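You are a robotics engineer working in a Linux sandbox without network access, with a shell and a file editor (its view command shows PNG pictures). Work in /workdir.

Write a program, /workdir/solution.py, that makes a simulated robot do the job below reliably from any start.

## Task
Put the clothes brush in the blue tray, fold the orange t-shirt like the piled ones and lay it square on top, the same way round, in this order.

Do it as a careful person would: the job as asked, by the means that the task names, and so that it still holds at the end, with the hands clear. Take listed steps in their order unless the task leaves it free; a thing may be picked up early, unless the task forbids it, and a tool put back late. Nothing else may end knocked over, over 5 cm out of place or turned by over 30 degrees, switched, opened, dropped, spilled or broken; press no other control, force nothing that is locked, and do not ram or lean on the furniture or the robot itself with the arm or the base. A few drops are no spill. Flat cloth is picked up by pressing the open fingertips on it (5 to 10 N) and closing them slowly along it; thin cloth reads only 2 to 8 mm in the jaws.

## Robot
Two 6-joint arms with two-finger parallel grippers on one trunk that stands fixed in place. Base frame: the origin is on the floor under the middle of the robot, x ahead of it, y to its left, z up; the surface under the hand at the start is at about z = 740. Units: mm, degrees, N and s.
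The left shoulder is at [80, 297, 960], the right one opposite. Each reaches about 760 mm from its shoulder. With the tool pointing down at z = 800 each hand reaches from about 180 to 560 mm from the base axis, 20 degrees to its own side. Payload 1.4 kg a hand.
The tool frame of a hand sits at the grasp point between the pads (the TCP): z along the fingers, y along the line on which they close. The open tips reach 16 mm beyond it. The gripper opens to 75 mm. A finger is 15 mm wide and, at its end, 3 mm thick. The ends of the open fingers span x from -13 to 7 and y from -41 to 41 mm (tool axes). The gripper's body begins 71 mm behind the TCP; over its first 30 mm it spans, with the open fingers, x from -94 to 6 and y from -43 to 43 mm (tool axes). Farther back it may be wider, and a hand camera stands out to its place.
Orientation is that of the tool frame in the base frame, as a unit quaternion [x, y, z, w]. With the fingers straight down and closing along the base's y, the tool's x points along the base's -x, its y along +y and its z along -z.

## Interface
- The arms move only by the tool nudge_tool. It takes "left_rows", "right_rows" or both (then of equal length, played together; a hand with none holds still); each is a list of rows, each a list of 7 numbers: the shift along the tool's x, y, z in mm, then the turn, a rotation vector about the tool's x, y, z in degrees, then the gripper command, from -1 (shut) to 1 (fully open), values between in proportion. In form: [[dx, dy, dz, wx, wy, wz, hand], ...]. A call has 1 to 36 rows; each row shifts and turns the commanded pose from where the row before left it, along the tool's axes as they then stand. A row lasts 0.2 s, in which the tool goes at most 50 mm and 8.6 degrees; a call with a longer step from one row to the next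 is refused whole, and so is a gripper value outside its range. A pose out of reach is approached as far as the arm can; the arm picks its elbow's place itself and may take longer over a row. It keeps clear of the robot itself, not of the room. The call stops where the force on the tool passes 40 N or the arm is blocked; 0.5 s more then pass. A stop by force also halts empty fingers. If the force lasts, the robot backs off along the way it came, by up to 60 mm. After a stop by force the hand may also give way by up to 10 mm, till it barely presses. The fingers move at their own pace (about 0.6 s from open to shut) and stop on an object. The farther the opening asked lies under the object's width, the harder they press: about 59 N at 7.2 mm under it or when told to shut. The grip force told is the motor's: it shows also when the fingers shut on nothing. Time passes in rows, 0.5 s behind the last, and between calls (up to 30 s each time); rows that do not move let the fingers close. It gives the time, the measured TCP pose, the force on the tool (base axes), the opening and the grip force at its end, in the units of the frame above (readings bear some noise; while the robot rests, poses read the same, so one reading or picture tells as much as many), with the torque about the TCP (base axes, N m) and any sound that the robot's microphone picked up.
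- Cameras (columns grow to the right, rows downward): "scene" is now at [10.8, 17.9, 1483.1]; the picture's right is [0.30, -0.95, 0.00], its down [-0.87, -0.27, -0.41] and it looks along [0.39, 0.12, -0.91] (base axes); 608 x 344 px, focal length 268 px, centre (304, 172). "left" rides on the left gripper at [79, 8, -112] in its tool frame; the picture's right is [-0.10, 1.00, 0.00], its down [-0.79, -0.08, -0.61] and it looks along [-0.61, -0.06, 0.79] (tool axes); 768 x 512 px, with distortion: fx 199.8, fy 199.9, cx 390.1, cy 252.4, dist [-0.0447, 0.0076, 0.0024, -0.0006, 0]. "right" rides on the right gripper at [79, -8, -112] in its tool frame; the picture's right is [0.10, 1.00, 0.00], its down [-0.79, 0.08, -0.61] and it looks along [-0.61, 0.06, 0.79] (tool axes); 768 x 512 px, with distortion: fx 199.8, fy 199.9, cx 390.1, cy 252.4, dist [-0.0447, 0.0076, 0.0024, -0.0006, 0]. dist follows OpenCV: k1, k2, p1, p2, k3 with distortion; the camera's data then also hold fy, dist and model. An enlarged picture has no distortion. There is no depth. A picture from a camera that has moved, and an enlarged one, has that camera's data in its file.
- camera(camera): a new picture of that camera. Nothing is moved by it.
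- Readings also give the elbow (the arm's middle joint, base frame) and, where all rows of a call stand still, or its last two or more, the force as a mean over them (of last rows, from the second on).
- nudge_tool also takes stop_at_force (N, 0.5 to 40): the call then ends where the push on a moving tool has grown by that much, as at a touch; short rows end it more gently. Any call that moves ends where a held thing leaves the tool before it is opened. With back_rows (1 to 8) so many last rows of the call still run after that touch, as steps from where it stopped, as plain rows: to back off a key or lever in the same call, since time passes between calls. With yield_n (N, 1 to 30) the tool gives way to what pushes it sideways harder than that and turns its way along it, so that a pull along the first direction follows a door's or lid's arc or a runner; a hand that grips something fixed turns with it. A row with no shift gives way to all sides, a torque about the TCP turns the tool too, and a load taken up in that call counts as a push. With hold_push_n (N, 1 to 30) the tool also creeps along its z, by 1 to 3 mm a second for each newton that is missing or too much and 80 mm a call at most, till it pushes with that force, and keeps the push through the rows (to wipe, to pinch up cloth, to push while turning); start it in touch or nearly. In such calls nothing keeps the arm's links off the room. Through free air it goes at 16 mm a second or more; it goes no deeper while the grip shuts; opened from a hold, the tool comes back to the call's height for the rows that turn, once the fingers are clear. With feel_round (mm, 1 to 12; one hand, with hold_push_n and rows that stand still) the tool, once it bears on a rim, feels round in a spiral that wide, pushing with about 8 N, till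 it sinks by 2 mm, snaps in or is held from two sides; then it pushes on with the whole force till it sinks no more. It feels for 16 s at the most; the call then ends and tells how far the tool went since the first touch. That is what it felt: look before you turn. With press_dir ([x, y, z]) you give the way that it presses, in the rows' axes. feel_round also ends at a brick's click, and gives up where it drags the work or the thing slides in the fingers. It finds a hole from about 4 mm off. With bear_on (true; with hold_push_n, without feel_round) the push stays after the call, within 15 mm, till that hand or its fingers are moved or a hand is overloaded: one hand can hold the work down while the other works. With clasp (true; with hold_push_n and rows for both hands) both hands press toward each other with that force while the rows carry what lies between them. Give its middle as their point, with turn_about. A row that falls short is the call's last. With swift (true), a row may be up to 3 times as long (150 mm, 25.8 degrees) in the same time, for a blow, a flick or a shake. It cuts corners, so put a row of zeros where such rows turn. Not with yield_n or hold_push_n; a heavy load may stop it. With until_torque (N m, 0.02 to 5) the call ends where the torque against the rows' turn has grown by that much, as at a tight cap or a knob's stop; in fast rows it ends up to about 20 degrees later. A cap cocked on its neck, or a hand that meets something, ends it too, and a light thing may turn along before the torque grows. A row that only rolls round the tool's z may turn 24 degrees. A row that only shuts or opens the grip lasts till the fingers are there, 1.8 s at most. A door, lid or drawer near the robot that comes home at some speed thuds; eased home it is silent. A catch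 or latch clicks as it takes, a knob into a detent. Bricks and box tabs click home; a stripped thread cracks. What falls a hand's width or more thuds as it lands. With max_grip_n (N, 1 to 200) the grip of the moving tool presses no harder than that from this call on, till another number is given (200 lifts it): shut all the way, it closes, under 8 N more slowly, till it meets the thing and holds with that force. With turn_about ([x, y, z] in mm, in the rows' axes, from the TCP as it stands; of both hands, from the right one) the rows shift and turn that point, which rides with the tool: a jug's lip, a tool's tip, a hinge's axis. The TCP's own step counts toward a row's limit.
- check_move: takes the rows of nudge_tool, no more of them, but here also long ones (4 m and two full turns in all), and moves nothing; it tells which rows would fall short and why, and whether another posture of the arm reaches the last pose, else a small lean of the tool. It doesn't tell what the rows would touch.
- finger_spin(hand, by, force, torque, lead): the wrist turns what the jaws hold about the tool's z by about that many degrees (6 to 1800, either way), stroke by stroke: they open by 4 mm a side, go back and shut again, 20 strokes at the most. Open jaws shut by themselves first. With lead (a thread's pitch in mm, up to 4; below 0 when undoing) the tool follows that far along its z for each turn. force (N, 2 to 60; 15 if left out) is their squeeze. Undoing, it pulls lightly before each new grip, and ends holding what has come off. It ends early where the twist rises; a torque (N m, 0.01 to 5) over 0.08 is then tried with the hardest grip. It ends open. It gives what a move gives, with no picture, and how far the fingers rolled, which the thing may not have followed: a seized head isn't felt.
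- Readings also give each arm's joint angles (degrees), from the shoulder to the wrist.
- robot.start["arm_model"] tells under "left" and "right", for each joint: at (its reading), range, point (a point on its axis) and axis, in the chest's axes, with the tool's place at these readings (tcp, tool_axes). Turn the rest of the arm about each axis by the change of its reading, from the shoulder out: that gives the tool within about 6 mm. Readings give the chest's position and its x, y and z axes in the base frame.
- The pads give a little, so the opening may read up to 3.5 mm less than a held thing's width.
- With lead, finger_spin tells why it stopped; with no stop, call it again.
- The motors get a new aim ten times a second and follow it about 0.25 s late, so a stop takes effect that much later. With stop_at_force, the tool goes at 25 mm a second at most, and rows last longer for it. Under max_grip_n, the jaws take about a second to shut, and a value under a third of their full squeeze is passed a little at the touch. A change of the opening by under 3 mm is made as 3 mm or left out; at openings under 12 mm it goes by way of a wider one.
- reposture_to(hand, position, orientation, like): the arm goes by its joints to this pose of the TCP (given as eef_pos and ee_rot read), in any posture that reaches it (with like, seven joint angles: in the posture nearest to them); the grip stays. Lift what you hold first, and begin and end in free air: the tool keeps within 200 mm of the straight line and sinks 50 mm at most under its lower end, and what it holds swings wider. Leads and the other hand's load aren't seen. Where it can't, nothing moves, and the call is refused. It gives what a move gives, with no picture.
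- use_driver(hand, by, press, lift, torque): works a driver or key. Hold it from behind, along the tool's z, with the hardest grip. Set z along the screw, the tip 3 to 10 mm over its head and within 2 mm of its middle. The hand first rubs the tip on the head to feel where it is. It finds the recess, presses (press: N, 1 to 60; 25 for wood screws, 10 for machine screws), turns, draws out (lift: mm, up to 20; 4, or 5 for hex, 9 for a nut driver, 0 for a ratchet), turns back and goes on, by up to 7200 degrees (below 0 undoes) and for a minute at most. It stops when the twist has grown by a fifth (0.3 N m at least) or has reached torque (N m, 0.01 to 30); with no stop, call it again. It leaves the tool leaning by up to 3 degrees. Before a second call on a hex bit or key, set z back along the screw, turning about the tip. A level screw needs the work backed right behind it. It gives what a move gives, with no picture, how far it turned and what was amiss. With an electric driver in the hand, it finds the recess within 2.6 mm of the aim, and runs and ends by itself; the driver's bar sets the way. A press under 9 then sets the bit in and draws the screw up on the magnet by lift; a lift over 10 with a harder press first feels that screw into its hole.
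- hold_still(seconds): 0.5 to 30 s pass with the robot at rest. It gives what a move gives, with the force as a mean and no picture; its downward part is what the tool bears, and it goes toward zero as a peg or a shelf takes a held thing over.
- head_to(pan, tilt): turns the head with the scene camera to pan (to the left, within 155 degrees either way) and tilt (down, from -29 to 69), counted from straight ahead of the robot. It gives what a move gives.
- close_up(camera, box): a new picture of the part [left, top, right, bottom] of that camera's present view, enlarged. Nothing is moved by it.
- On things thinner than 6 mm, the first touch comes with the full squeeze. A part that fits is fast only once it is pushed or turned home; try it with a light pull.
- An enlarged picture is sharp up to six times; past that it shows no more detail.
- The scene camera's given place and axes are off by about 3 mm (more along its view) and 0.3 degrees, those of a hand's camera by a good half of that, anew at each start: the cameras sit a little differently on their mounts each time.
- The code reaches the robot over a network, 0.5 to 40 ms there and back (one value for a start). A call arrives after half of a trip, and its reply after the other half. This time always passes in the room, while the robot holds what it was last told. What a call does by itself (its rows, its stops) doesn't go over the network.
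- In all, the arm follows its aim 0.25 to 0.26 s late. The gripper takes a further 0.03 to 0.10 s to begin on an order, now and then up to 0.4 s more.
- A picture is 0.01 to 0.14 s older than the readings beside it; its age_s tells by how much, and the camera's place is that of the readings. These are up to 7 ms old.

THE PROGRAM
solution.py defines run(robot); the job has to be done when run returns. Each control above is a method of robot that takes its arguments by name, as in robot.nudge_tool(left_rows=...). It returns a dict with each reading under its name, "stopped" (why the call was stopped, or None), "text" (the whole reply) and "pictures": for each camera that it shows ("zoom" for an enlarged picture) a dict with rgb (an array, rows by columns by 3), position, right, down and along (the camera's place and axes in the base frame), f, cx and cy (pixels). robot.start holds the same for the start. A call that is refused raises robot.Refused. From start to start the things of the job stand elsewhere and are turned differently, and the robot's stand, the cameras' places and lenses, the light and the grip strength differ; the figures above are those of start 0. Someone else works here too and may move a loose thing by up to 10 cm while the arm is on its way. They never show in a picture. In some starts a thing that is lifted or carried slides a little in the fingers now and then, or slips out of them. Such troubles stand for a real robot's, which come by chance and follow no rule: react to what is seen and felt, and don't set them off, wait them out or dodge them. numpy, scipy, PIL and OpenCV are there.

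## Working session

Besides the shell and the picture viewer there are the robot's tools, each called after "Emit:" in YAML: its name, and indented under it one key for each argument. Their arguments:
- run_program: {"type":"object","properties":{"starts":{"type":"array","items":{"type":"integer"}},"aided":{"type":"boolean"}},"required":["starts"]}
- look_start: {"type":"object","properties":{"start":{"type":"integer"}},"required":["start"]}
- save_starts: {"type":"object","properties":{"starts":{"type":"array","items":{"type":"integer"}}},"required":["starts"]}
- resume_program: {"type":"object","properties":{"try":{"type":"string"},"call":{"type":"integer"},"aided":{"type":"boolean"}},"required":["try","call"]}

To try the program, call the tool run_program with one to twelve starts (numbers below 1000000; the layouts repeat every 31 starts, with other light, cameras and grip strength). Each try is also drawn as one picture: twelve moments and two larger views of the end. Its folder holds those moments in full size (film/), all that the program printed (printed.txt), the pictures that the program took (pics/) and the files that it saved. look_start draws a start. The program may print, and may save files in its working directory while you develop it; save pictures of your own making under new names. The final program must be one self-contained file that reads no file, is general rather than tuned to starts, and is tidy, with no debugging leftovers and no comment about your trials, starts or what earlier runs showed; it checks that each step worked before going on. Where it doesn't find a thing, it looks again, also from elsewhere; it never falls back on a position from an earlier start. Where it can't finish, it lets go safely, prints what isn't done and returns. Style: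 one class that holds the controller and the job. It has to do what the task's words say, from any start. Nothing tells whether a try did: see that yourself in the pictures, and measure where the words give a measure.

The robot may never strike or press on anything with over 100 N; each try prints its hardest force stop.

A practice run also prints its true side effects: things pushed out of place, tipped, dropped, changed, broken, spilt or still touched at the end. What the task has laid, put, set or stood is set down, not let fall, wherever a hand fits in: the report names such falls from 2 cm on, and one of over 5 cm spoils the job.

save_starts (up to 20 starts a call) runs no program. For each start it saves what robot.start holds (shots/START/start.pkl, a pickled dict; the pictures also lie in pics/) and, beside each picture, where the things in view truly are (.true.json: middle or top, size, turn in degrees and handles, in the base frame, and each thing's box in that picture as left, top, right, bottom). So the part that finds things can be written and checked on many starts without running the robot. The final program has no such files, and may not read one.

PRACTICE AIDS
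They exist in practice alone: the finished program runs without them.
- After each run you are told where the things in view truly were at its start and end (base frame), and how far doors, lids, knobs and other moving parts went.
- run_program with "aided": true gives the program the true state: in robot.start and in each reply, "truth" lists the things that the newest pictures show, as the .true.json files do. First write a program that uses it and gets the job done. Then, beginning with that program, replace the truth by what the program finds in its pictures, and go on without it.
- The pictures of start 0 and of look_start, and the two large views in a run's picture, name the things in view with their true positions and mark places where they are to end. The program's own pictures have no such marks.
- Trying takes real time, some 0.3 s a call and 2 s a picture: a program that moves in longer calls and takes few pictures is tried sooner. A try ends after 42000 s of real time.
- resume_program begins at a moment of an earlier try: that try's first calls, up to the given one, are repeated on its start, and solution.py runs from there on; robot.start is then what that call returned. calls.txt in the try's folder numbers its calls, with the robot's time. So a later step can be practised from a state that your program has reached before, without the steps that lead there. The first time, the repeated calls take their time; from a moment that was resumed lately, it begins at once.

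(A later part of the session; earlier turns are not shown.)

Emit:
run_program:
  starts: [667,669,653,672,660,671,659,668,698,700,684,639]

```text
start 667: the program ran to its end; ended at 308 s after 119 calls; force stops 0; side effects: none; picture: runs/049_start667/film.png
truly, at the start (base frame, mm): clothes brush middle [456.0, -222.0, 757.0], turned -4.0 degrees; tee tray top [609.0, -375.0, 744.0], turned -94.0 degrees; orange t-shirt middle [494.0, 74.0, 742.0], its own corners (two of the hem, then the upper outer ends) [[246.0, -124.0, 742.0], [223.0, 240.0, 743.0], [604.0, 356.0, 743.0], [638.0, -192.0, 743.0]], the middle of its top edge [718.0, 88.0, 742.0], 100% lying open; folded club shirt middle [366.0, -425.0, 771.0], turned -89.0 degrees; folded club shirt middle [364.0, -433.0, 750.0], turned -91.0 degrees; paper tape roll middle [274.0, 410.0, 752.0], turned -90.0 degrees; blue tray middle [609.0, -375.0, 751.0], turned -94.0 degrees
truly, at the end (base frame, mm): clothes brush middle [611.0, -381.0, 761.0], turned 87.0 degrees; tee tray top [609.0, -375.0, 744.0], turned -94.0 degrees; orange t-shirt middle [349.0, -432.0, 794.0], its own corners (two of the hem, then the upper outer ends) [[459.0, -368.0, 796.0], [459.0, -461.0, 788.0], [403.0, -397.0, 797.0], [399.0, -455.0, 791.0]], the middle of its top edge [471.0, -438.0, 791.0], 27% lying open; folded club shirt middle [366.0, -425.0, 771.0], turned -89.0 degrees; folded club shirt middle [364.0, -433.0, 750.0], turned -91.0 degrees; paper tape roll middle [274.0, 410.0, 752.0], turned -90.0 degrees; remote middle [299.0, -770.0, 749.0], turned -10.0 degrees; preamp middle [439.0, -780.0, 751.0], turned -98.0 degrees; mailer left inner wall middle [356.0, -891.0, 741.0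], turned to 0.0 degrees (shut 90.0, open 0.0); badge carton middle [664.0, -570.0, 770.0], turned -90.0 degrees; blue tray middle [609.0, -375.0, 751.0], turned -94.0 degrees; mailer left wall top middle [356.0, -925.0, 741.0], turned to 0.0 degrees (shut 90.0, open 0.0)
truly, parts that move: mailer left inner wall turns from 90 (shut) to 0 (open) degrees: 0 at the start, 0 to 0 on the way, 0 at the end; room door lever turns from 0 (shut) to 40 (open) degrees: -0 at the start, -0 to -0 on the way, -0 at the end; mailer left wall top turns from 90 (shut) to 0 (open) degrees: 0 at the start, 0 to 0 on the way, 0 at the end

start 669: the program ran to its end; ended at 283 s after 119 calls; force stops 0; side effects: none; picture: runs/049_start669/film.png
truly, at the start (base frame, mm): clothes brush middle [426.0, -173.0, 757.0], turned -28.0 degrees; tee tray top [612.0, -322.0, 744.0], turned -96.0 degrees; orange t-shirt middle [500.0, 72.0, 742.0], its own corners (two of the hem, then the upper outer ends) [[252.0, -126.0, 742.0], [229.0, 238.0, 743.0], [609.0, 354.0, 743.0], [644.0, -193.0, 743.0]], the middle of its top edge [724.0, 86.0, 742.0], 100% lying open; folded club shirt middle [356.0, -413.0, 771.0], turned -88.0 degrees; folded club shirt middle [355.0, -420.0, 750.0], turned -90.0 degrees; remote middle [299.0, -770.0, 749.0], turned -10.0 degrees; paper tape roll middle [274.0, 410.0, 752.0], turned -90.0 degrees; preamp middle [439.0, -780.0, 751.0], turned -98.0 degrees
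truly, at the end (base frame, mm): clothes brush middle [626.0, -309.0, 761.0], turned -97.0 degrees; tee tray top [612.0, -322.0, 744.0], turned -96.0 degrees; orange t-shirt middle [327.0, -408.0, 795.0], its own corners (two of the hem, then the upper outer ends) [[396.0, -373.0, 786.0], [446.0, -465.0, 788.0], [394.0, -361.0, 798.0], [387.0, -418.0, 792.0]], the middle of its top edge [461.0, -386.0, 783.0], 27% lying open; folded club shirt middle [356.0, -413.0, 771.0], turned -88.0 degrees; folded club shirt middle [355.0, -420.0, 750.0], turned -90.0 degrees; paper tape roll middle [274.0, 410.0, 752.0], turned -90.0 degrees; remote middle [299.0, -770.0, 749.0], turned -10.0 degrees; preamp middle [439.0, -780.0, 751.0], turned -98.0 degrees; mailer left inner wall middle [356.0, -891.0, 741.0], turned to 0.0 degrees (shut 90.0, open 0.0); badge carton middle [664.0, -570.0, 770.0], turned -90.0 degrees; mailer left wall top middle [356.0, -925.0, 741.0], turned to 0.0 degrees (shut 90.0, open 0.0); blue tray middle [612.0, -322.0, 751.0], turned -96.0 degrees
truly, parts that move: mailer left inner wall turns from 90 (shut) to 0 (open) degrees: 0 at the start, 0 to 0 on the way, 0 at the end; mailer left wall top turns from 90 (shut) to 0 (open) degrees: 0 at the start, 0 to 0 on the way, 0 at the end; room door lever turns from 0 (shut) to 40 (open) degrees: -0 at the start, -0 to -0 on the way, -0 at the end

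start 653: the program ran to its end; ended at 267 s after 115 calls; force stops 0; side effects: none; picture: runs/049_start653/film.png
truly, at the start (base frame, mm): clothes brush middle [413.0, -230.0, 757.0], turned -29.0 degrees; tee tray top [602.0, -343.0, 744.0], turned -57.0 degrees; orange t-shirt middle [454.0, 90.0, 742.0], its own corners (two of the hem, then the upper outer ends) [[204.0, -105.0, 742.0], [185.0, 259.0, 743.0], [567.0, 371.0, 743.0], [595.0, -177.0, 743.0]], the middle of its top edge [678.0, 102.0, 742.0], 100% lying open; folded club shirt middle [304.0, -424.0, 771.0], turned -90.0 degrees; folded club shirt middle [301.0, -433.0, 750.0], turned -92.0 degrees; blue tray middle [602.0, -343.0, 751.0], turned -57.0 degrees; paper tape roll middle [224.0, 410.0, 752.0], turned -90.0 degrees
truly, at the end (base frame, mm): clothes brush middle [603.0, -338.0, 761.0], turned -61.0 degrees; tee tray top [602.0, -343.0, 744.0], turned -57.0 degrees; orange t-shirt middle [287.0, -428.0, 794.0], its own corners (two of the hem, then the upper outer ends) [[401.0, -396.0, 791.0], [408.0, -462.0, 791.0], [336.0, -381.0, 797.0], [326.0, -474.0, 791.0]], the middle of its top edge [409.0, -430.0, 790.0], 26% lying open; folded club shirt middle [304.0, -424.0, 771.0], turned -90.0 degrees; folded club shirt middle [301.0, -433.0, 750.0], turned -92.0 degrees; paper tape roll middle [224.0, 410.0, 752.0], turned -90.0 degrees; remote middle [249.0, -770.0, 749.0], turned -10.0 degrees; preamp middle [389.0, -780.0, 751.0], turned -98.0 degrees; badge carton middle [614.0, -570.0, 770.0], turned -90.0 degrees; mailer left inner wall middle [306.0, -891.0, 741.0], turned to 0.0 degrees (shut 90.0, open 0.0); blue tray middle [602.0, -343.0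, 751.0], turned -57.0 degrees; mailer left wall top middle [306.0, -925.0, 741.0], turned to 0.0 degrees (shut 90.0, open 0.0)
truly, parts that move: mailer left inner wall turns from 90 (shut) to 0 (open) degrees: 0 at the start, 0 to 0 on the way, 0 at the end; room door lever turns from 0 (shut) to 40 (open) degrees: -0 at the start, -0 to -0 on the way, -0 at the end; mailer left wall top turns from 90 (shut) to 0 (open) degrees: 0 at the start, 0 to 0 on the way, 0 at the end

start 672: the program ran to its end; ended at 270 s after 115 calls; force stops 0; side effects: none; picture: runs/049_start672/film.png
truly, at the start (base frame, mm): clothes brush middle [333.0, -129.0, 757.0], turned -9.0 degrees; tee tray top [589.0, -308.0, 744.0], turned -95.0 degrees; orange t-shirt middle [504.0, 190.0, 742.0], its own corners (two of the hem, then the upper outer ends) [[254.0, -5.0, 742.0], [235.0, 359.0, 743.0], [617.0, 471.0, 743.0], [645.0, -77.0, 743.0]], the middle of its top edge [728.0, 202.0, 742.0], 100% lying open; folded club shirt middle [370.0, -341.0, 771.0], turned -94.0 degrees; folded club shirt middle [367.0, -352.0, 750.0], turned -97.0 degrees; blue tray middle [589.0, -308.0, 751.0], turned -95.0 degrees; paper tape roll middle [274.0, 510.0, 752.0], turned -90.0 degrees
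truly, at the end (base frame, mm): clothes brush middle [591.0, -313.0, 761.0], turned 85.0 degrees; tee tray top [589.0, -308.0, 744.0], turned -95.0 degrees; orange t-shirt middle [358.0, -343.0, 794.0], its own corners (two of the hem, then the upper outer ends) [[480.0, -315.0, 785.0], [469.0, -405.0, 790.0], [397.0, -306.0, 799.0], [404.0, -368.0, 786.0]], the middle of its top edge [479.0, -357.0, 789.0], 28% lying open; paper tape roll middle [274.0, 510.0, 752.0], turned -90.0 degrees; remote middle [299.0, -670.0, 749.0], turned -10.0 degrees; preamp middle [439.0, -680.0, 751.0], turned -98.0 degrees; folded club shirt middle [370.0, -341.0, 771.0], turned -94.0 degrees; folded club shirt middle [367.0, -352.0, 750.0], turned -97.0 degrees; mailer left inner wall middle [356.0, -791.0, 741.0], turned to 0.0 degrees (shut 90.0, open 0.0); mailer left wall top middle [356.0, -825.0, 741.0], turned to 0.0 degrees (shut 90.0, open 0.0); mailer left outer wall middle [356.0, -860.0, 741.0], turned to -0.0 degrees (shut 90.0, open 0.0); mailer left front ear middle [267.0, -869.0, 741.0], turned to -0.0 degrees (shut 90.0, open 0.0); mailer left back ear middle [445.0, -869.0, 741.0], turned to 0.0 degrees (shut 90.0, open 0.0); badge carton middle [664.0, -470.0, 770.0], turned -90.0 degrees; blue tray middle [589.0, -308.0, 751.0], turned -95.0 degrees
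truly, parts that move: mailer left inner wall turns from 90 (shut) to 0 (open) degrees: 0 at the start, 0 to 0 on the way, 0 at the end; mailer left wall top turns from 90 (shut) to 0 (open) degrees: 0 at the start, 0 to 0 on the way, 0 at the end; mailer left outer wall turns from 90 (shut) to 0 (open) degrees: -0 at the start, -0 to -0 on the way, -0 at the end; mailer left front ear turns from 90 (shut) to 0 (open) degrees: -0 at the start, -0 to -0 on the way, -0 at the end; mailer left back ear turns from 90 (shut) to 0 (open) degrees: 0 at the start, 0 to 0 on the way, 0 at the end; mailer left lid wing turns from 90 (shut) to 0 (open) degrees: 0 at the start, 0 to 0 on the way, 0 at the end

start 660: the program ran to its end; ended at 288 s after 123 calls; force stops 0; side effects: none; picture: runs/049_start660/film.png
truly, at the start (base frame, mm): clothes brush middle [415.0, -200.0, 757.0], turned -17.0 degrees; tee tray top [617.0, -274.0, 744.0], turned -105.0 degrees; orange t-shirt middle [454.0, 140.0, 742.0], its own corners (two of the hem, then the upper outer ends) [[204.0, -55.0, 742.0], [185.0, 309.0, 743.0], [567.0, 421.0, 743.0], [595.0, -127.0, 743.0]], the middle of its top edge [678.0, 152.0, 742.0], 100% lying open; folded club shirt middle [307.0, -395.0, 771.0], turned -88.0 degrees; folded club shirt middle [306.0, -402.0, 750.0], turned -90.0 degrees; blue tray middle [617.0, -274.0, 751.0], turned -105.0 degrees; paper tape roll middle [224.0, 460.0, 752.0], turned -90.0 degrees
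truly, at the end (base frame, mm): clothes brush middle [625.0, -265.0, 761.0], turned -104.0 degrees; tee tray top [617.0, -274.0, 744.0], turned -105.0 degrees; orange t-shirt middle [308.0, -402.0, 794.0], its own corners (two of the hem, then the upper outer ends) [[408.0, -290.0, 784.0], [389.0, -470.0, 786.0], [371.0, -378.0, 799.0], [385.0, -412.0, 788.0]], the middle of its top edge [439.0, -407.0, 768.0], 30% lying open; paper tape roll middle [224.0, 460.0, 752.0], turned -90.0 degrees; folded club shirt middle [307.0, -395.0, 771.0], turned -88.0 degrees; folded club shirt middle [306.0, -402.0, 750.0], turned -90.0 degrees; remote middle [249.0, -720.0, 749.0], turned -10.0 degrees; preamp middle [389.0, -730.0, 751.0], turned -98.0 degrees; mailer left inner wall middle [306.0, -841.0, 741.0], turned to 0.0 degrees (shut 90.0, open 0.0); badge carton middle [614.0, -520.0, 770.0], turned -90.0 degrees; mailer left wall top middle [306.0, -875.0, 741.0], turned to 0.0 degrees (shut 90.0, open 0.0); mailer left outer wall middle [306.0, -910.0, 741.0], turned to -0.0 degrees (shut 90.0, open 0.0); mailer left front ear middle [217.0, -919.0, 741.0], turned to -0.0 degrees (shut 90.0, open 0.0); mailer left back ear middle [395.0, -919.0, 741.0], turned to 0.0 degrees (shut 90.0, open 0.0)
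truly, parts that move: mailer left inner wall turns from 90 (shut) to 0 (open) degrees: 0 at the start, 0 to 0 on the way, 0 at the end; mailer left outer wall turns from 90 (shut) to 0 (open) degrees: -0 at the start, -0 to -0 on the way, -0 at the end; mailer left front ear turns from 90 (shut) to 0 (open) degrees: -0 at the start, -0 to -0 on the way, -0 at the end; mailer left back ear turns from 90 (shut) to 0 (open) degrees: 0 at the start, 0 to 0 on the way, 0 at the end; room door lever turns from 0 (shut) to 40 (open) degrees: -0 at the start, -0 to -0 on the way, -0 at the end; mailer left wall top turns from 90 (shut) to 0 (open) degrees: 0 at the start, 0 to 0 on the way, 0 at the end

start 671: the program ran to its end; ended at 282 s after 115 calls; force stops 0; side effects: none; picture: runs/049_start671/film.png
truly, at the start (base frame, mm): clothes brush middle [322.0, -185.0, 757.0], turned -36.0 degrees; tee tray top [550.0, -260.0, 744.0], turned -90.0 degrees; orange t-shirt middle [454.0, 140.0, 742.0], its own corners (two of the hem, then the upper outer ends) [[204.0, -55.0, 742.0], [185.0, 309.0, 743.0], [567.0, 421.0, 743.0], [595.0, -127.0, 743.0]], the middle of its top edge [678.0, 152.0, 742.0], 100% lying open; folded club shirt middle [316.0, -389.0, 771.0], turned -82.0 degrees; folded club shirt middle [318.0, -392.0, 750.0], turned -85.0 degrees; blue tray middle [550.0, -260.0, 751.0], turned -90.0 degrees
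truly, at the end (base frame, mm): clothes brush middle [558.0, -269.0, 761.0], turned 90.0 degrees; tee tray top [550.0, -260.0, 744.0], turned -90.0 degrees; orange t-shirt middle [308.0, -392.0, 793.0], its own corners (two of the hem, then the upper outer ends) [[429.0, -327.0, 788.0], [423.0, -424.0, 786.0], [348.0, -337.0, 798.0], [372.0, -419.0, 791.0]], the middle of its top edge [428.0, -378.0, 785.0], 27% lying open; paper tape roll middle [224.0, 460.0, 752.0], turned -90.0 degrees; folded club shirt middle [316.0, -389.0, 771.0], turned -82.0 degrees; folded club shirt middle [318.0, -392.0, 750.0], turned -85.0 degrees; remote middle [249.0, -720.0, 749.0], turned -10.0 degrees; preamp middle [389.0, -730.0, 751.0], turned -98.0 degrees; mailer left inner wall middle [306.0, -841.0, 741.0], turned to 0.0 degrees (shut 90.0, open 0.0); badge carton middle [614.0, -520.0, 770.0], turned -90.0 degrees; mailer left wall top middle [306.0, -875.0, 741.0], turned to 0.0 degrees (shut 90.0, open 0.0); mailer left outer wall middle [306.0, -910.0, 741.0], turned to -0.0 degrees (shut 90.0, open 0.0); mailer left front ear middle [217.0, -919.0, 741.0], turned to -0.0 degrees (shut 90.0, open 0.0); mailer left back ear middle [395.0, -919.0, 741.0], turned to 0.0 degrees (shut 90.0, open 0.0); blue tray middle [550.0, -260.0, 751.0], turned -90.0 degrees
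truly, parts that move: mailer left inner wall turns from 90 (shut) to 0 (open) degrees: 0 at the start, 0 to 0 on the way, 0 at the end; mailer left wall top turns from 90 (shut) to 0 (open) degrees: 0 at the start, 0 to 0 on the way, 0 at the end; mailer left outer wall turns from 90 (shut) to 0 (open) degrees: -0 at the start, -0 to -0 on the way, -0 at the end; mailer left back ear turns from 90 (shut) to 0 (open) degrees: 0 at the start, 0 to 0 on the way, 0 at the end; mailer left front ear turns from 90 (shut) to 0 (open) degrees: -0 at the start, -0 to -0 on the way, -0 at the end; room door lever turns from 0 (shut) to 40 (open) degrees: -0 at the start, -0 to -0 on the way, -0 at the end

start 659: the program ran to its end; ended at 269 s after 118 calls; force stops 0; side effects: none; picture: runs/049_start659/film.png
truly, at the start (base frame, mm): clothes brush middle [395.0, -131.0, 757.0], turned -5.0 degrees; tee tray top [581.0, -311.0, 744.0], turned -95.0 degrees; orange t-shirt middle [467.0, 119.0, 742.0], its own corners (two of the hem, then the upper outer ends) [[215.0, -74.0, 742.0], [200.0, 291.0, 743.0], [582.0, 399.0, 743.0], [605.0, -150.0, 743.0]], the middle of its top edge [691.0, 129.0, 742.0], 100% lying open; folded club shirt middle [318.0, -365.0, 771.0], turned -89.0 degrees; folded club shirt middle [315.0, -373.0, 750.0], turned -91.0 degrees; blue tray middle [581.0, -311.0, 751.0], turned -95.0 degrees; paper tape roll middle [224.0, 460.0, 752.0], turned -90.0 degrees
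truly, at the end (base frame, mm): clothes brush middle [587.0, -317.0, 761.0], turned 85.0 degrees; tee tray top [581.0, -311.0, 744.0], turned -95.0 degrees; orange t-shirt middle [295.0, -374.0, 794.0], its own corners (two of the hem, then the upper outer ends) [[403.0, -348.0, 786.0], [414.0, -395.0, 786.0], [346.0, -328.0, 806.0], [337.0, -421.0, 793.0]], the middle of its top edge [409.0, -371.0, 792.0], 26% lying open; paper tape roll middle [224.0, 460.0, 752.0], turned -90.0 degrees; folded club shirt middle [317.0, -365.0, 771.0], turned -89.0 degrees; folded club shirt middle [315.0, -373.0, 750.0], turned -91.0 degrees; remote middle [249.0, -720.0, 749.0], turned -10.0 degrees; preamp middle [389.0, -730.0, 751.0], turned -98.0 degrees; badge carton middle [614.0, -520.0, 770.0], turned -90.0 degrees; mailer left inner wall middle [306.0, -841.0, 741.0], turned to 0.0 degrees (shut 90.0, open 0.0); mailer left wall top middle [306.0, -875.0, 741.0], turned to 0.0 degrees (shut 90.0, open 0.0); blue tray middle [581.0, -311.0, 751.0], turned -95.0 degrees; mailer left outer wall middle [306.0, -910.0, 741.0], turned to -0.0 degrees (shut 90.0, open 0.0); mailer left back ear middle [395.0, -919.0, 741.0], turned to 0.0 degrees (shut 90.0, open 0.0); mailer left front ear middle [217.0, -919.0, 741.0], turned to -0.0 degrees (shut 90.0, open 0.0)
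truly, parts that move: mailer left inner wall turns from 90 (shut) to 0 (open) degrees: 0 at the start, 0 to 0 on the way, 0 at the end; mailer left outer wall turns from 90 (shut) to 0 (open) degrees: -0 at the start, -0 to -0 on the way, -0 at the end; mailer left front ear turns from 90 (shut) to 0 (open) degrees: -0 at the start, -0 to -0 on the way, -0 at the end; mailer left back ear turns from 90 (shut) to 0 (open) degrees: 0 at the start, 0 to 0 on the way, 0 at the end; room door lever turns from 0 (shut) to 40 (open) degrees: -0 at the start, -0 to -0 on the way, -0 at the end; mailer left wall top turns from 90 (shut) to 0 (open) degrees: 0 at the start, 0 to 0 on the way, 0 at the end

start 668: the program ran to its end; ended at 273 s after 115 calls; force stops 0; side effects: none; picture: runs/049_start668/film.png
truly, at the start (base frame, mm): clothes brush middle [397.0, -96.0, 757.0], turned -2.0 degrees; tee tray top [530.0, -252.0, 744.0], turned -93.0 degrees; orange t-shirt middle [454.0, 140.0, 742.0], its own corners (two of the hem, then the upper outer ends) [[204.0, -55.0, 742.0], [185.0, 309.0, 743.0], [567.0, 421.0, 743.0], [595.0, -127.0, 743.0]], the middle of its top edge [678.0, 152.0, 742.0], 100% lying open; folded club shirt middle [316.0, -367.0, 771.0], turned -88.0 degrees; folded club shirt middle [315.0, -374.0, 750.0], turned -90.0 degrees; blue tray middle [530.0, -252.0, 751.0], turned -93.0 degrees; paper tape roll middle [224.0, 460.0, 752.0], turned -90.0 degrees
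truly, at the end (base frame, mm): clothes brush middle [531.0, -258.0, 761.0], turned 86.0 degrees; tee tray top [530.0, -252.0, 744.0], turned -93.0 degrees; orange t-shirt middle [304.0, -370.0, 794.0], its own corners (two of the hem, then the upper outer ends) [[431.0, -334.0, 787.0], [431.0, -411.0, 793.0], [331.0, -321.0, 795.0], [360.0, -400.0, 792.0]], the middle of its top edge [417.0, -357.0, 794.0], 27% lying open; paper tape roll middle [224.0, 460.0, 752.0], turned -90.0 degrees; folded club shirt middle [316.0, -367.0, 771.0], turned -88.0 degrees; remote middle [249.0, -720.0, 749.0], turned -10.0 degrees; folded club shirt middle [315.0, -374.0, 750.0], turned -90.0 degrees; preamp middle [389.0, -730.0, 751.0], turned -98.0 degrees; mailer left inner wall middle [306.0, -841.0, 741.0], turned to 0.0 degrees (shut 90.0, open 0.0); badge carton middle [614.0, -520.0, 770.0], turned -90.0 degrees; mailer left wall top middle [306.0, -875.0, 741.0], turned to 0.0 degrees (shut 90.0, open 0.0); mailer left outer wall middle [306.0, -910.0, 741.0], turned to -0.0 degrees (shut 90.0, open 0.0); blue tray middle [530.0, -252.0, 751.0], turned -93.0 degrees; mailer left front ear middle [217.0, -919.0, 741.0], turned to -0.0 degrees (shut 90.0, open 0.0); mailer left back ear middle [395.0, -919.0, 741.0], turned to 0.0 degrees (shut 90.0, open 0.0)
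truly, parts that move: mailer left inner wall turns from 90 (shut) to 0 (open) degrees: 0 at the start, 0 to 0 on the way, 0 at the end; mailer left back ear turns from 90 (shut) to 0 (open) degrees: 0 at the start, 0 to 0 on the way, 0 at the end; mailer left outer wall turns from 90 (shut) to 0 (open) degrees: -0 at the start, -0 to -0 on the way, -0 at the end; mailer left front ear turns from 90 (shut) to 0 (open) degrees: -0 at the start, -0 to -0 on the way, -0 at the end; room door lever turns from 0 (shut) to 40 (open) degrees: -0 at the start, -0 to -0 on the way, -0 at the end; mailer left wall top turns from 90 (shut) to 0 (open) degrees: 0 at the start, 0 to 0 on the way, 0 at the end

start 698: the program ran to its end; ended at 289 s after 119 calls; force stops 0; side effects: none; picture: runs/049_start698/film.png
truly, at the start (base frame, mm): clothes brush middle [456.0, -222.0, 757.0], turned -4.0 degrees; tee tray top [609.0, -375.0, 744.0], turned -94.0 degrees; orange t-shirt middle [494.0, 74.0, 742.0], its own corners (two of the hem, then the upper outer ends) [[246.0, -124.0, 742.0], [223.0, 240.0, 743.0], [604.0, 356.0, 743.0], [638.0, -192.0, 743.0]], the middle of its top edge [718.0, 88.0, 742.0], 100% lying open; folded club shirt middle [366.0, -425.0, 771.0], turned -89.0 degrees; folded club shirt middle [364.0, -433.0, 750.0], turned -91.0 degrees; blue tray middle [609.0, -375.0, 751.0], turned -94.0 degrees; paper tape roll middle [274.0, 410.0, 752.0], turned -90.0 degrees
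truly, at the end (base frame, mm): clothes brush middle [617.0, -384.0, 761.0], turned 87.0 degrees; tee tray top [609.0, -375.0, 744.0], turned -94.0 degrees; orange t-shirt middle [366.0, -427.0, 794.0], its own corners (two of the hem, then the upper outer ends) [[492.0, -375.0, 784.0], [487.0, -473.0, 788.0], [400.0, -390.0, 795.0], [438.0, -447.0, 791.0]], the middle of its top edge [480.0, -436.0, 790.0], 28% lying open; folded club shirt middle [366.0, -425.0, 771.0], turned -89.0 degrees; folded club shirt middle [364.0, -433.0, 750.0], turned -91.0 degrees; paper tape roll middle [274.0, 410.0, 752.0], turned -90.0 degrees; remote middle [299.0, -770.0, 749.0], turned -10.0 degrees; preamp middle [439.0, -780.0, 751.0], turned -98.0 degrees; mailer left inner wall middle [356.0, -891.0, 741.0], turned to 0.0 degrees (shut 90.0, open 0.0); badge carton middle [664.0, -570.0, 770.0], turned -90.0 degrees; blue tray middle [609.0, -375.0, 751.0], turned -94.0 degrees; mailer left wall top middle [356.0, -925.0, 741.0], turned to 0.0 degrees (shut 90.0, open 0.0)
truly, parts that move: mailer left inner wall turns from 90 (shut) to 0 (open) degrees: 0 at the start, 0 to 0 on the way, 0 at the end; room door lever turns from 0 (shut) to 40 (open) degrees: -0 at the start, -0 to -0 on the way, -0 at the end; mailer left wall top turns from 90 (shut) to 0 (open) degrees: 0 at the start, 0 to 0 on the way, 0 at the end

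start 700: the program ran to its end; ended at 287 s after 119 calls; force stops 0; side effects: none; picture: runs/049_start700/film.png
truly, at the start (base frame, mm): clothes brush middle [426.0, -173.0, 757.0], turned -28.0 degrees; tee tray top [612.0, -322.0, 744.0], turned -96.0 degrees; orange t-shirt middle [500.0, 72.0, 742.0], its own corners (two of the hem, then the upper outer ends) [[252.0, -126.0, 742.0], [229.0, 238.0, 743.0], [609.0, 354.0, 743.0], [644.0, -193.0, 743.0]], the middle of its top edge [724.0, 86.0, 742.0], 100% lying open; folded club shirt middle [356.0, -413.0, 771.0], turned -88.0 degrees; folded club shirt middle [355.0, -420.0, 750.0], turned -90.0 degrees; paper tape roll middle [274.0, 410.0, 752.0], turned -90.0 degrees; blue tray middle [612.0, -322.0, 751.0], turned -96.0 degrees
truly, at the end (base frame, mm): clothes brush middle [617.0, -314.0, 761.0], turned -98.0 degrees; tee tray top [612.0, -322.0, 744.0], turned -96.0 degrees; orange t-shirt middle [351.0, -422.0, 795.0], its own corners (two of the hem, then the upper outer ends) [[476.0, -358.0, 789.0], [464.0, -459.0, 788.0], [398.0, -400.0, 791.0], [402.0, -453.0, 790.0]], the middle of its top edge [468.0, -421.0, 787.0], 27% lying open; folded club shirt middle [356.0, -413.0, 771.0], turned -88.0 degrees; folded club shirt middle [355.0, -420.0, 750.0], turned -90.0 degrees; paper tape roll middle [274.0, 410.0, 752.0], turned -90.0 degrees; remote middle [299.0, -770.0, 749.0], turned -10.0 degrees; preamp middle [439.0, -780.0, 751.0], turned -98.0 degrees; mailer left inner wall middle [356.0, -891.0, 741.0], turned to 0.0 degrees (shut 90.0, open 0.0); badge carton middle [664.0, -570.0, 770.0], turned -90.0 degrees; mailer left wall top middle [356.0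, -925.0, 741.0], turned to 0.0 degrees (shut 90.0, open 0.0); blue tray middle [612.0, -322.0, 751.0], turned -96.0 degrees
truly, parts that move: mailer left inner wall turns from 90 (shut) to 0 (open) degrees: 0 at the start, 0 to 0 on the way, 0 at the end; mailer left wall top turns from 90 (shut) to 0 (open) degrees: 0 at the start, 0 to 0 on the way, 0 at the end; room door lever turns from 0 (shut) to 40 (open) degrees: -0 at the start, -0 to -0 on the way, -0 at the end

start 684: the program ran to its end; ended at 276 s after 115 calls; force stops 0; side effects: none; picture: runs/049_start684/film.png
truly, at the start (base frame, mm): clothes brush middle [413.0, -230.0, 757.0], turned -29.0 degrees; tee tray top [602.0, -343.0, 744.0], turned -57.0 degrees; orange t-shirt middle [454.0, 90.0, 742.0], its own corners (two of the hem, then the upper outer ends) [[204.0, -105.0, 742.0], [185.0, 259.0, 743.0], [567.0, 371.0, 743.0], [595.0, -177.0, 743.0]], the middle of its top edge [678.0, 102.0, 742.0], 100% lying open; folded club shirt middle [304.0, -424.0, 771.0], turned -90.0 degrees; folded club shirt middle [301.0, -433.0, 750.0], turned -92.0 degrees; blue tray middle [602.0, -343.0, 751.0], turned -57.0 degrees; paper tape roll middle [224.0, 410.0, 752.0], turned -90.0 degrees; badge carton middle [614.0, -570.0, 770.0], turned -90.0 degrees
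truly, at the end (base frame, mm): clothes brush middle [604.0, -339.0, 761.0], turned -59.0 degrees; tee tray top [602.0, -343.0, 744.0], turned -57.0 degrees; orange t-shirt middle [308.0, -423.0, 795.0], its own corners (two of the hem, then the upper outer ends) [[421.0, -380.0, 788.0], [420.0, -467.0, 787.0], [373.0, -392.0, 803.0], [364.0, -450.0, 792.0]], the middle of its top edge [427.0, -417.0, 781.0], 27% lying open; folded club shirt middle [304.0, -424.0, 771.0], turned -90.0 degrees; folded club shirt middle [301.0, -433.0, 750.0], turned -92.0 degrees; paper tape roll middle [224.0, 410.0, 752.0], turned -90.0 degrees; remote middle [249.0, -770.0, 749.0], turned -10.0 degrees; preamp middle [389.0, -780.0, 751.0], turned -98.0 degrees; badge carton middle [614.0, -570.0, 770.0], turned -90.0 degrees; mailer left inner wall middle [306.0, -891.0, 741.0], turned to 0.0 degrees (shut 90.0, open 0.0); blue tray middle [602.0, -343.0, 751.0], turned -57.0 degrees; mailer left wall top middle [306.0, -925.0, 741.0], turned to 0.0 degrees (shut 90.0, open 0.0)
truly, parts that move: mailer left inner wall turns from 90 (shut) to 0 (open) degrees: 0 at the start, 0 to 0 on the way, 0 at the end; room door lever turns from 0 (shut) to 40 (open) degrees: -0 at the start, -0 to -0 on the way, -0 at the end; mailer left wall top turns from 90 (shut) to 0 (open) degrees: 0 at the start, 0 to 0 on the way, 0 at the end

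start 639: the program ran to its end; ended at 269 s after 115 calls; force stops 0; side effects: none; picture: runs/049_start639/film.png
truly, at the start (base frame, mm): clothes brush middle [316.0, -86.0, 757.0], turned -172.0 degrees; tee tray top [542.0, -168.0, 744.0], turned -74.0 degrees; orange t-shirt middle [454.0, 240.0, 742.0], its own corners (two of the hem, then the upper outer ends) [[204.0, 45.0, 742.0], [185.0, 409.0, 743.0], [567.0, 521.0, 743.0], [595.0, -27.0, 743.0]], the middle of its top edge [678.0, 252.0, 742.0], 100% lying open; folded club shirt middle [306.0, -269.0, 771.0], turned -87.0 degrees; folded club shirt middle [305.0, -276.0, 750.0], turned -90.0 degrees; blue tray middle [542.0, -168.0, 751.0], turned -74.0 degrees; paper tape roll middle [224.0, 560.0, 752.0], turned -90.0 degrees
truly, at the end (base frame, mm): clothes brush middle [543.0, -162.0, 761.0], turned 106.0 degrees; tee tray top [542.0, -168.0, 744.0], turned -74.0 degrees; orange t-shirt middle [289.0, -273.0, 798.0], its own corners (two of the hem, then the upper outer ends) [[350.0, -194.0, 785.0], [350.0, -305.0, 787.0], [361.0, -258.0, 795.0], [332.0, -295.0, 790.0]], the middle of its top edge [437.0, -276.0, 765.0], 29% lying open; paper tape roll middle [224.0, 560.0, 752.0], turned -90.0 degrees; remote middle [249.0, -620.0, 749.0], turned -10.0 degrees; preamp middle [389.0, -630.0, 751.0], turned -98.0 degrees; mailer left inner wall middle [306.0, -741.0, 741.0], turned to 0.0 degrees (shut 90.0, open 0.0); mailer left wall top middle [306.0, -775.0, 741.0], turned to 0.0 degrees (shut 90.0, open 0.0); mailer left outer wall middle [306.0, -810.0, 741.0], turned to -0.0 degrees (shut 90.0, open 0.0); folded club shirt middle [306.0, -269.0,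 771.0], turned -87.0 degrees; folded club shirt middle [305.0, -276.0, 750.0], turned -90.0 degrees; mailer left front ear middle [217.0, -819.0, 741.0], turned to -0.0 degrees (shut 90.0, open 0.0); mailer left back ear middle [395.0, -819.0, 741.0], turned to 0.0 degrees (shut 90.0, open 0.0); badge carton middle [614.0, -420.0, 770.0], turned -90.0 degrees; mailer left lid wing middle [486.0, -830.0, 741.0], turned to 0.0 degrees (shut 90.0, open 0.0); mailer middle [306.0, -940.0, 741.0], turned -90.0 degrees
truly, parts that move: mailer left inner wall turns from 90 (shut) to 0 (open) degrees: 0 at the start, 0 to 0 on the way, 0 at the end; mailer left wall top turns from 90 (shut) to 0 (open) degrees: 0 at the start, 0 to 0 on the way, 0 at the end; mailer left outer wall turns from 90 (shut) to 0 (open) degrees: -0 at the start, -0 to -0 on the way, -0 at the end; mailer left front ear turns from 90 (shut) to 0 (open) degrees: -0 at the start, -0 to -0 on the way, -0 at the end; mailer left back ear turns from 90 (shut) to 0 (open) degrees: 0 at the start, 0 to 0 on the way, 0 at the end; mailer left lid wing turns from 90 (shut) to 0 (open) degrees: 0 at the start, 0 to 0 on the way, 0 at the end; mailer back wall turns from 90 (shut) to 0 (open) degrees: -0 at the start, -0 to -0 on the way, -0 at the end; mailer front wall turns from 90 (shut) to 0 (open) degrees: 0 at the start, 0 to 0 on the way, 0 at the end
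```

```bash
cd /workdir/dev; python fin.py 049; for d in ../runs/049_*; do echo "$(basename $d) $(cat $d/printed.txt) $(grep -c SETBACK $d/log.txt) sb; $(grep packframe $d/log.txt | tail -1); $(sed -n '/MARK turned/,$p' $d/log.txt | grep -E 'gather|lay_on' | grep -o 'w[0-9.]*$\|w[0-9.]* ' | tr -d '\n' | tr 'w' ' ') ; $(grep stack $d/log.txt | tail -1)"; done
```

```text
049_start639  0 sb; packframe [366.  52.] 160.8 [261. 213.];  8.6  8.2 4.8  7.3 4.8  7.3 34.7  35.4 ; stack print ([5.0, -3.0], -0.2) far,left [-9. 14.] near,right [ 14. -10.]
049_start653  0 sb; packframe [388.  49.] 163.8 [256. 198.];  7.5  5.4 4.8  5.1 4.8  4.8 34.8  35.1 ; stack print ([-34.0, 2.0], -7.0) far,left [-12.  22.] near,right [ 11. -16.]
049_start659  0 sb; packframe [379.  49.] 166.8 [254. 206.];      15.8  15.7 6.7  8.3 6.5  7.4 6.5  7.4 35.6  35.5 ; stack print ([-35.0, -8.0], 1.8) far,left [-15.  10.] near,right [11. -2.]
049_start660  0 sb; packframe [375.  69.] 160.8 [256. 213.];  6.5  7.8 5.8  5.1 5.8  5.1 35.0  35.0 ; stack print ([8.0, -14.0], -0.2) far,left [ 3. 16.] near,right [ 4. 11.]
049_start667  0 sb; packframe [380.  52.] 162.7 [248. 206.];  5.2  5.8 4.9  5.6 4.7  5.6 34.7  34.6 ; stack print ([-25.0, -17.0], -2.2) far,left [-5. 13.] near,right [7. 4.]
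049_start668  0 sb; packframe [386.  48.] 162.4 [252. 206.];  7.9  9.1 4.6  7.7 4.6  7.7 34.8  34.8 ; stack print ([-30.0, -3.0], 3.3) far,left [ 1. 12.] near,right [ 7. -1.]
049_start669  0 sb; packframe [370.  63.] 161.3 [254. 193.];  7.6  8.9 4.0  4.6 4.0  4.6 35.0  34.6 ; stack print ([-20.0, 10.0], 8.4) far,left [-4. 14.] near,right [ 22. -17.]
049_start671  0 sb; packframe [381.  50.] 164.1 [247. 209.];  8.1  7.8 7.1  7.1 7.1  7.1 35.3  35.0 ; stack print ([-21.0, 1.0], -2.2) far,left [ 7. 12.] near,right [4. 3.]
049_start672  0 sb; packframe [385.  56.] 163.7 [246. 210.];  8.7  6.1 6.7  5.8 7.0  5.8 34.8  34.8 ; stack print ([-21.0, -1.0], -5.1) far,left [-0.  7.] near,right [12.  1.]
049_start684  0 sb; packframe [376.  59.] 161.9 [244. 209.];  7.8  6.8 7.4  6.5 7.4  6.5 35.3  35.6 ; stack print ([-5.0, -8.0], 3.3) far,left [ 8. 14.] near,right [  4. -10.]
049_start698  0 sb; packframe [390.  43.] 162.7 [249. 214.];  8.7  7.3 3.6  6.6 3.6  6.4 34.6  35.6 ; stack print ([-15.0, -16.0], -1.5) far,left [11. 16.] near,right [11. -5.]
049_start700  0 sb; packframe [383.  48.] 164.5 [246. 202.];  7.2  7.6 6.5  6.8 6.5  6.8 35.3  34.9 ; stack print ([-17.0, -13.0], -3.2) far,left [-0. 13.] near,right [ 8. 13.]
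```

View /workdir/dev/t.png

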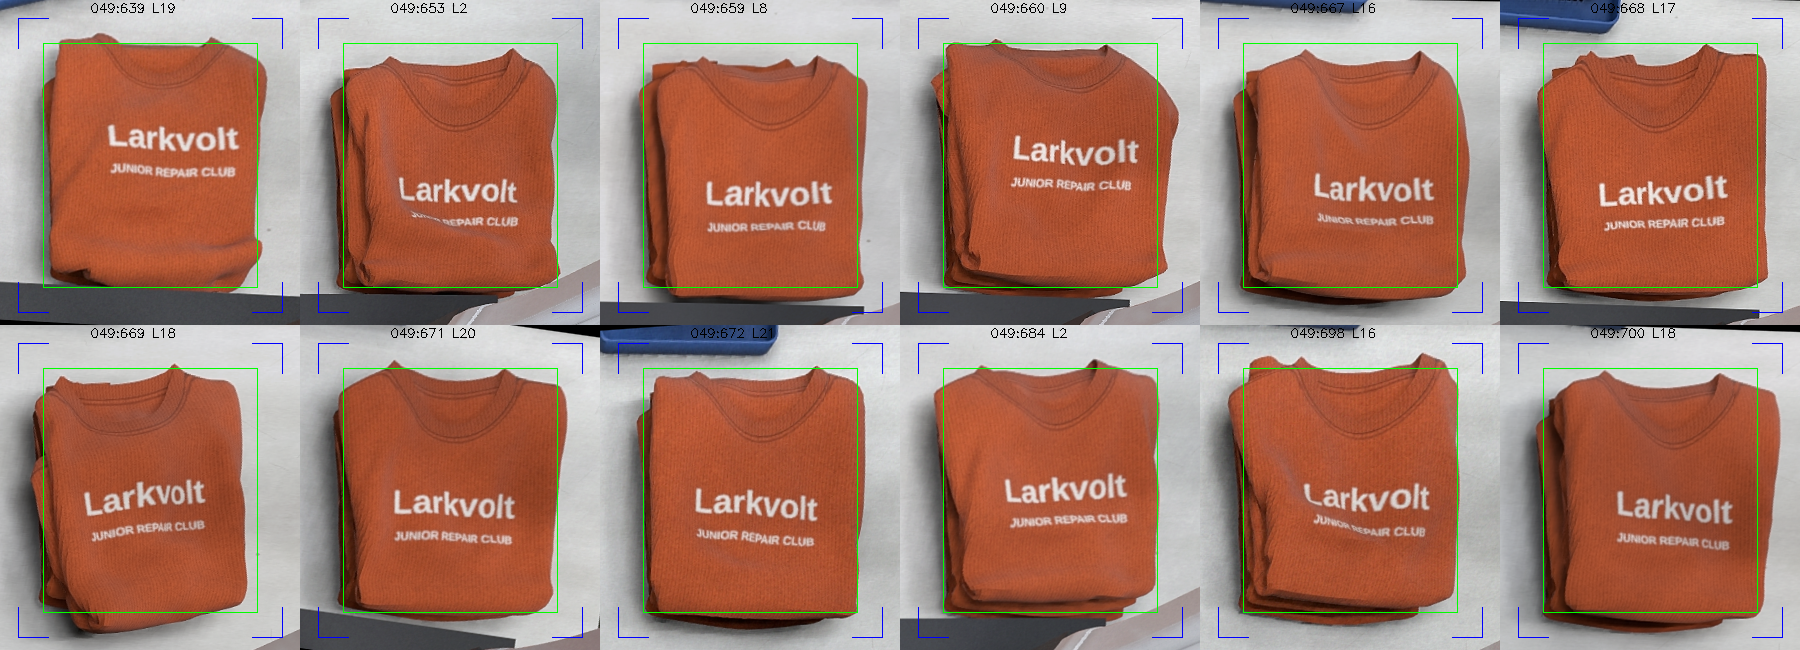

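```bash
cd /workdir/dev; python hk.py 049; for d in ../runs/049_*; do echo "$(basename $d) $(grep 'collar drag' $d/log.txt) $(grep packframe $d/log.txt | head -1) $(sed -n '/MARK strip/,/MARK half/p' $d/log.txt | grep -E 'gather' | grep -o 'w[0-9.]*$\|w[0-9.]* ' | tr -d '\n' | tr 'w' ' ') $(grep ^shirt $d/log.txt | tail -1 | tr -d ',')"; done
```

```text
049_start639 collar drag expected 127 used 162 packframe [479.  75.] 3.8 [247. 203.]  4.7  3.9 shirt [248.  88.] -2.5 L [81 88 92 95 95 88 97 97 72] R [89 88 87 95 98 99 99 98 75]
049_start653 collar drag expected 127 used 130 packframe [491.  79.] -1.2 [249. 198.]  3.0  3.6 shirt [245.  71.] 0.5 L [89 92 94 96 96 94 94 91 94] R [87 93 96 96 95 93 95 91 94]
049_start659 collar drag expected 127 used 128 packframe [505.  79.] 1.1 [249. 202.]  4.7  3.8 shirt [245.  69.] 0.7 L [84 87 90 91 93 94 93 97 96] R [85 87 88 93 94 92 94 98 101]
049_start660 collar drag expected 127 used 133 packframe [489.  50.] 6.7 [241. 210.]  3.1  3.4 shirt [235.  76.] -0.6 L [95 96 96 96 95 92 90 98 99] R [89 94 94 93 94 91 91 97 101]
049_start667 collar drag expected 127 used 126 packframe [500.  71.] 1.2 [244. 205.]  3.4  4.5 shirt [248.  71.] 1.0 L [83 87 90 93 96 97 99 101 101] R [82 88 92 93 96 98 101 98 98]
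049_start668 collar drag expected 127 used 133 packframe [484.  79.] 0.8 [247. 207.]  5.5  7.7 shirt [229.  76.] 0.2 L [89 93 96 98 98 99 98 96 94] R [89 93 100 101 100 96 98 97 101]
049_start669 collar drag expected 127 used 144 packframe [493.  75.] 0.6 [236. 188.]  2.6  2.3 shirt [248.  78.] -1.1 L [84 86 87 88 88 88 88 91 91] R [80 85 87 88 90 91 91 85 90]
049_start671 collar drag expected 127 used 129 packframe [495.  69.] -0.1 [248. 203.]  4.0  3.4 shirt [247.  76.] -0.3 L [83 87 89 91 93 94 94 96 95] R [84 86 89 90 91 91 98 103 86]
049_start672 collar drag expected 127 used 126 packframe [501.  78.] 1.3 [241. 211.]  3.5  3.5 shirt [251.  77.] -0.6 L [80 88 95 100 102 101 100 96 97] R [89 92 94 98 99 101 103 102 99]
049_start684 collar drag expected 127 used 124 packframe [488.  62.] 0.3 [239. 205.]  2.8  4.3 shirt [242.  74.] -0.9 L [84 87 89 91 93 93 95 97 76] R [84 86 90 91 91 86 97 104 71]
049_start698 collar drag expected 127 used 126 packframe [506.  70.] -0.2 [246. 210.]  9.0  3.4 shirt [248.  69.] 0.5 L [81 86 91 93 95 97 95 94 94] R [86 90 89 92 92 90 90 102 94]
049_start700 collar drag expected 127 used 128 packframe [500.  72.] 2.7 [249. 198.]  2.9  4.3 shirt [249.  74.] 0.3 L [86 89 91 93 94 93 93 96 97] R [87 85 91 94 95 94 95 88 95]
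```

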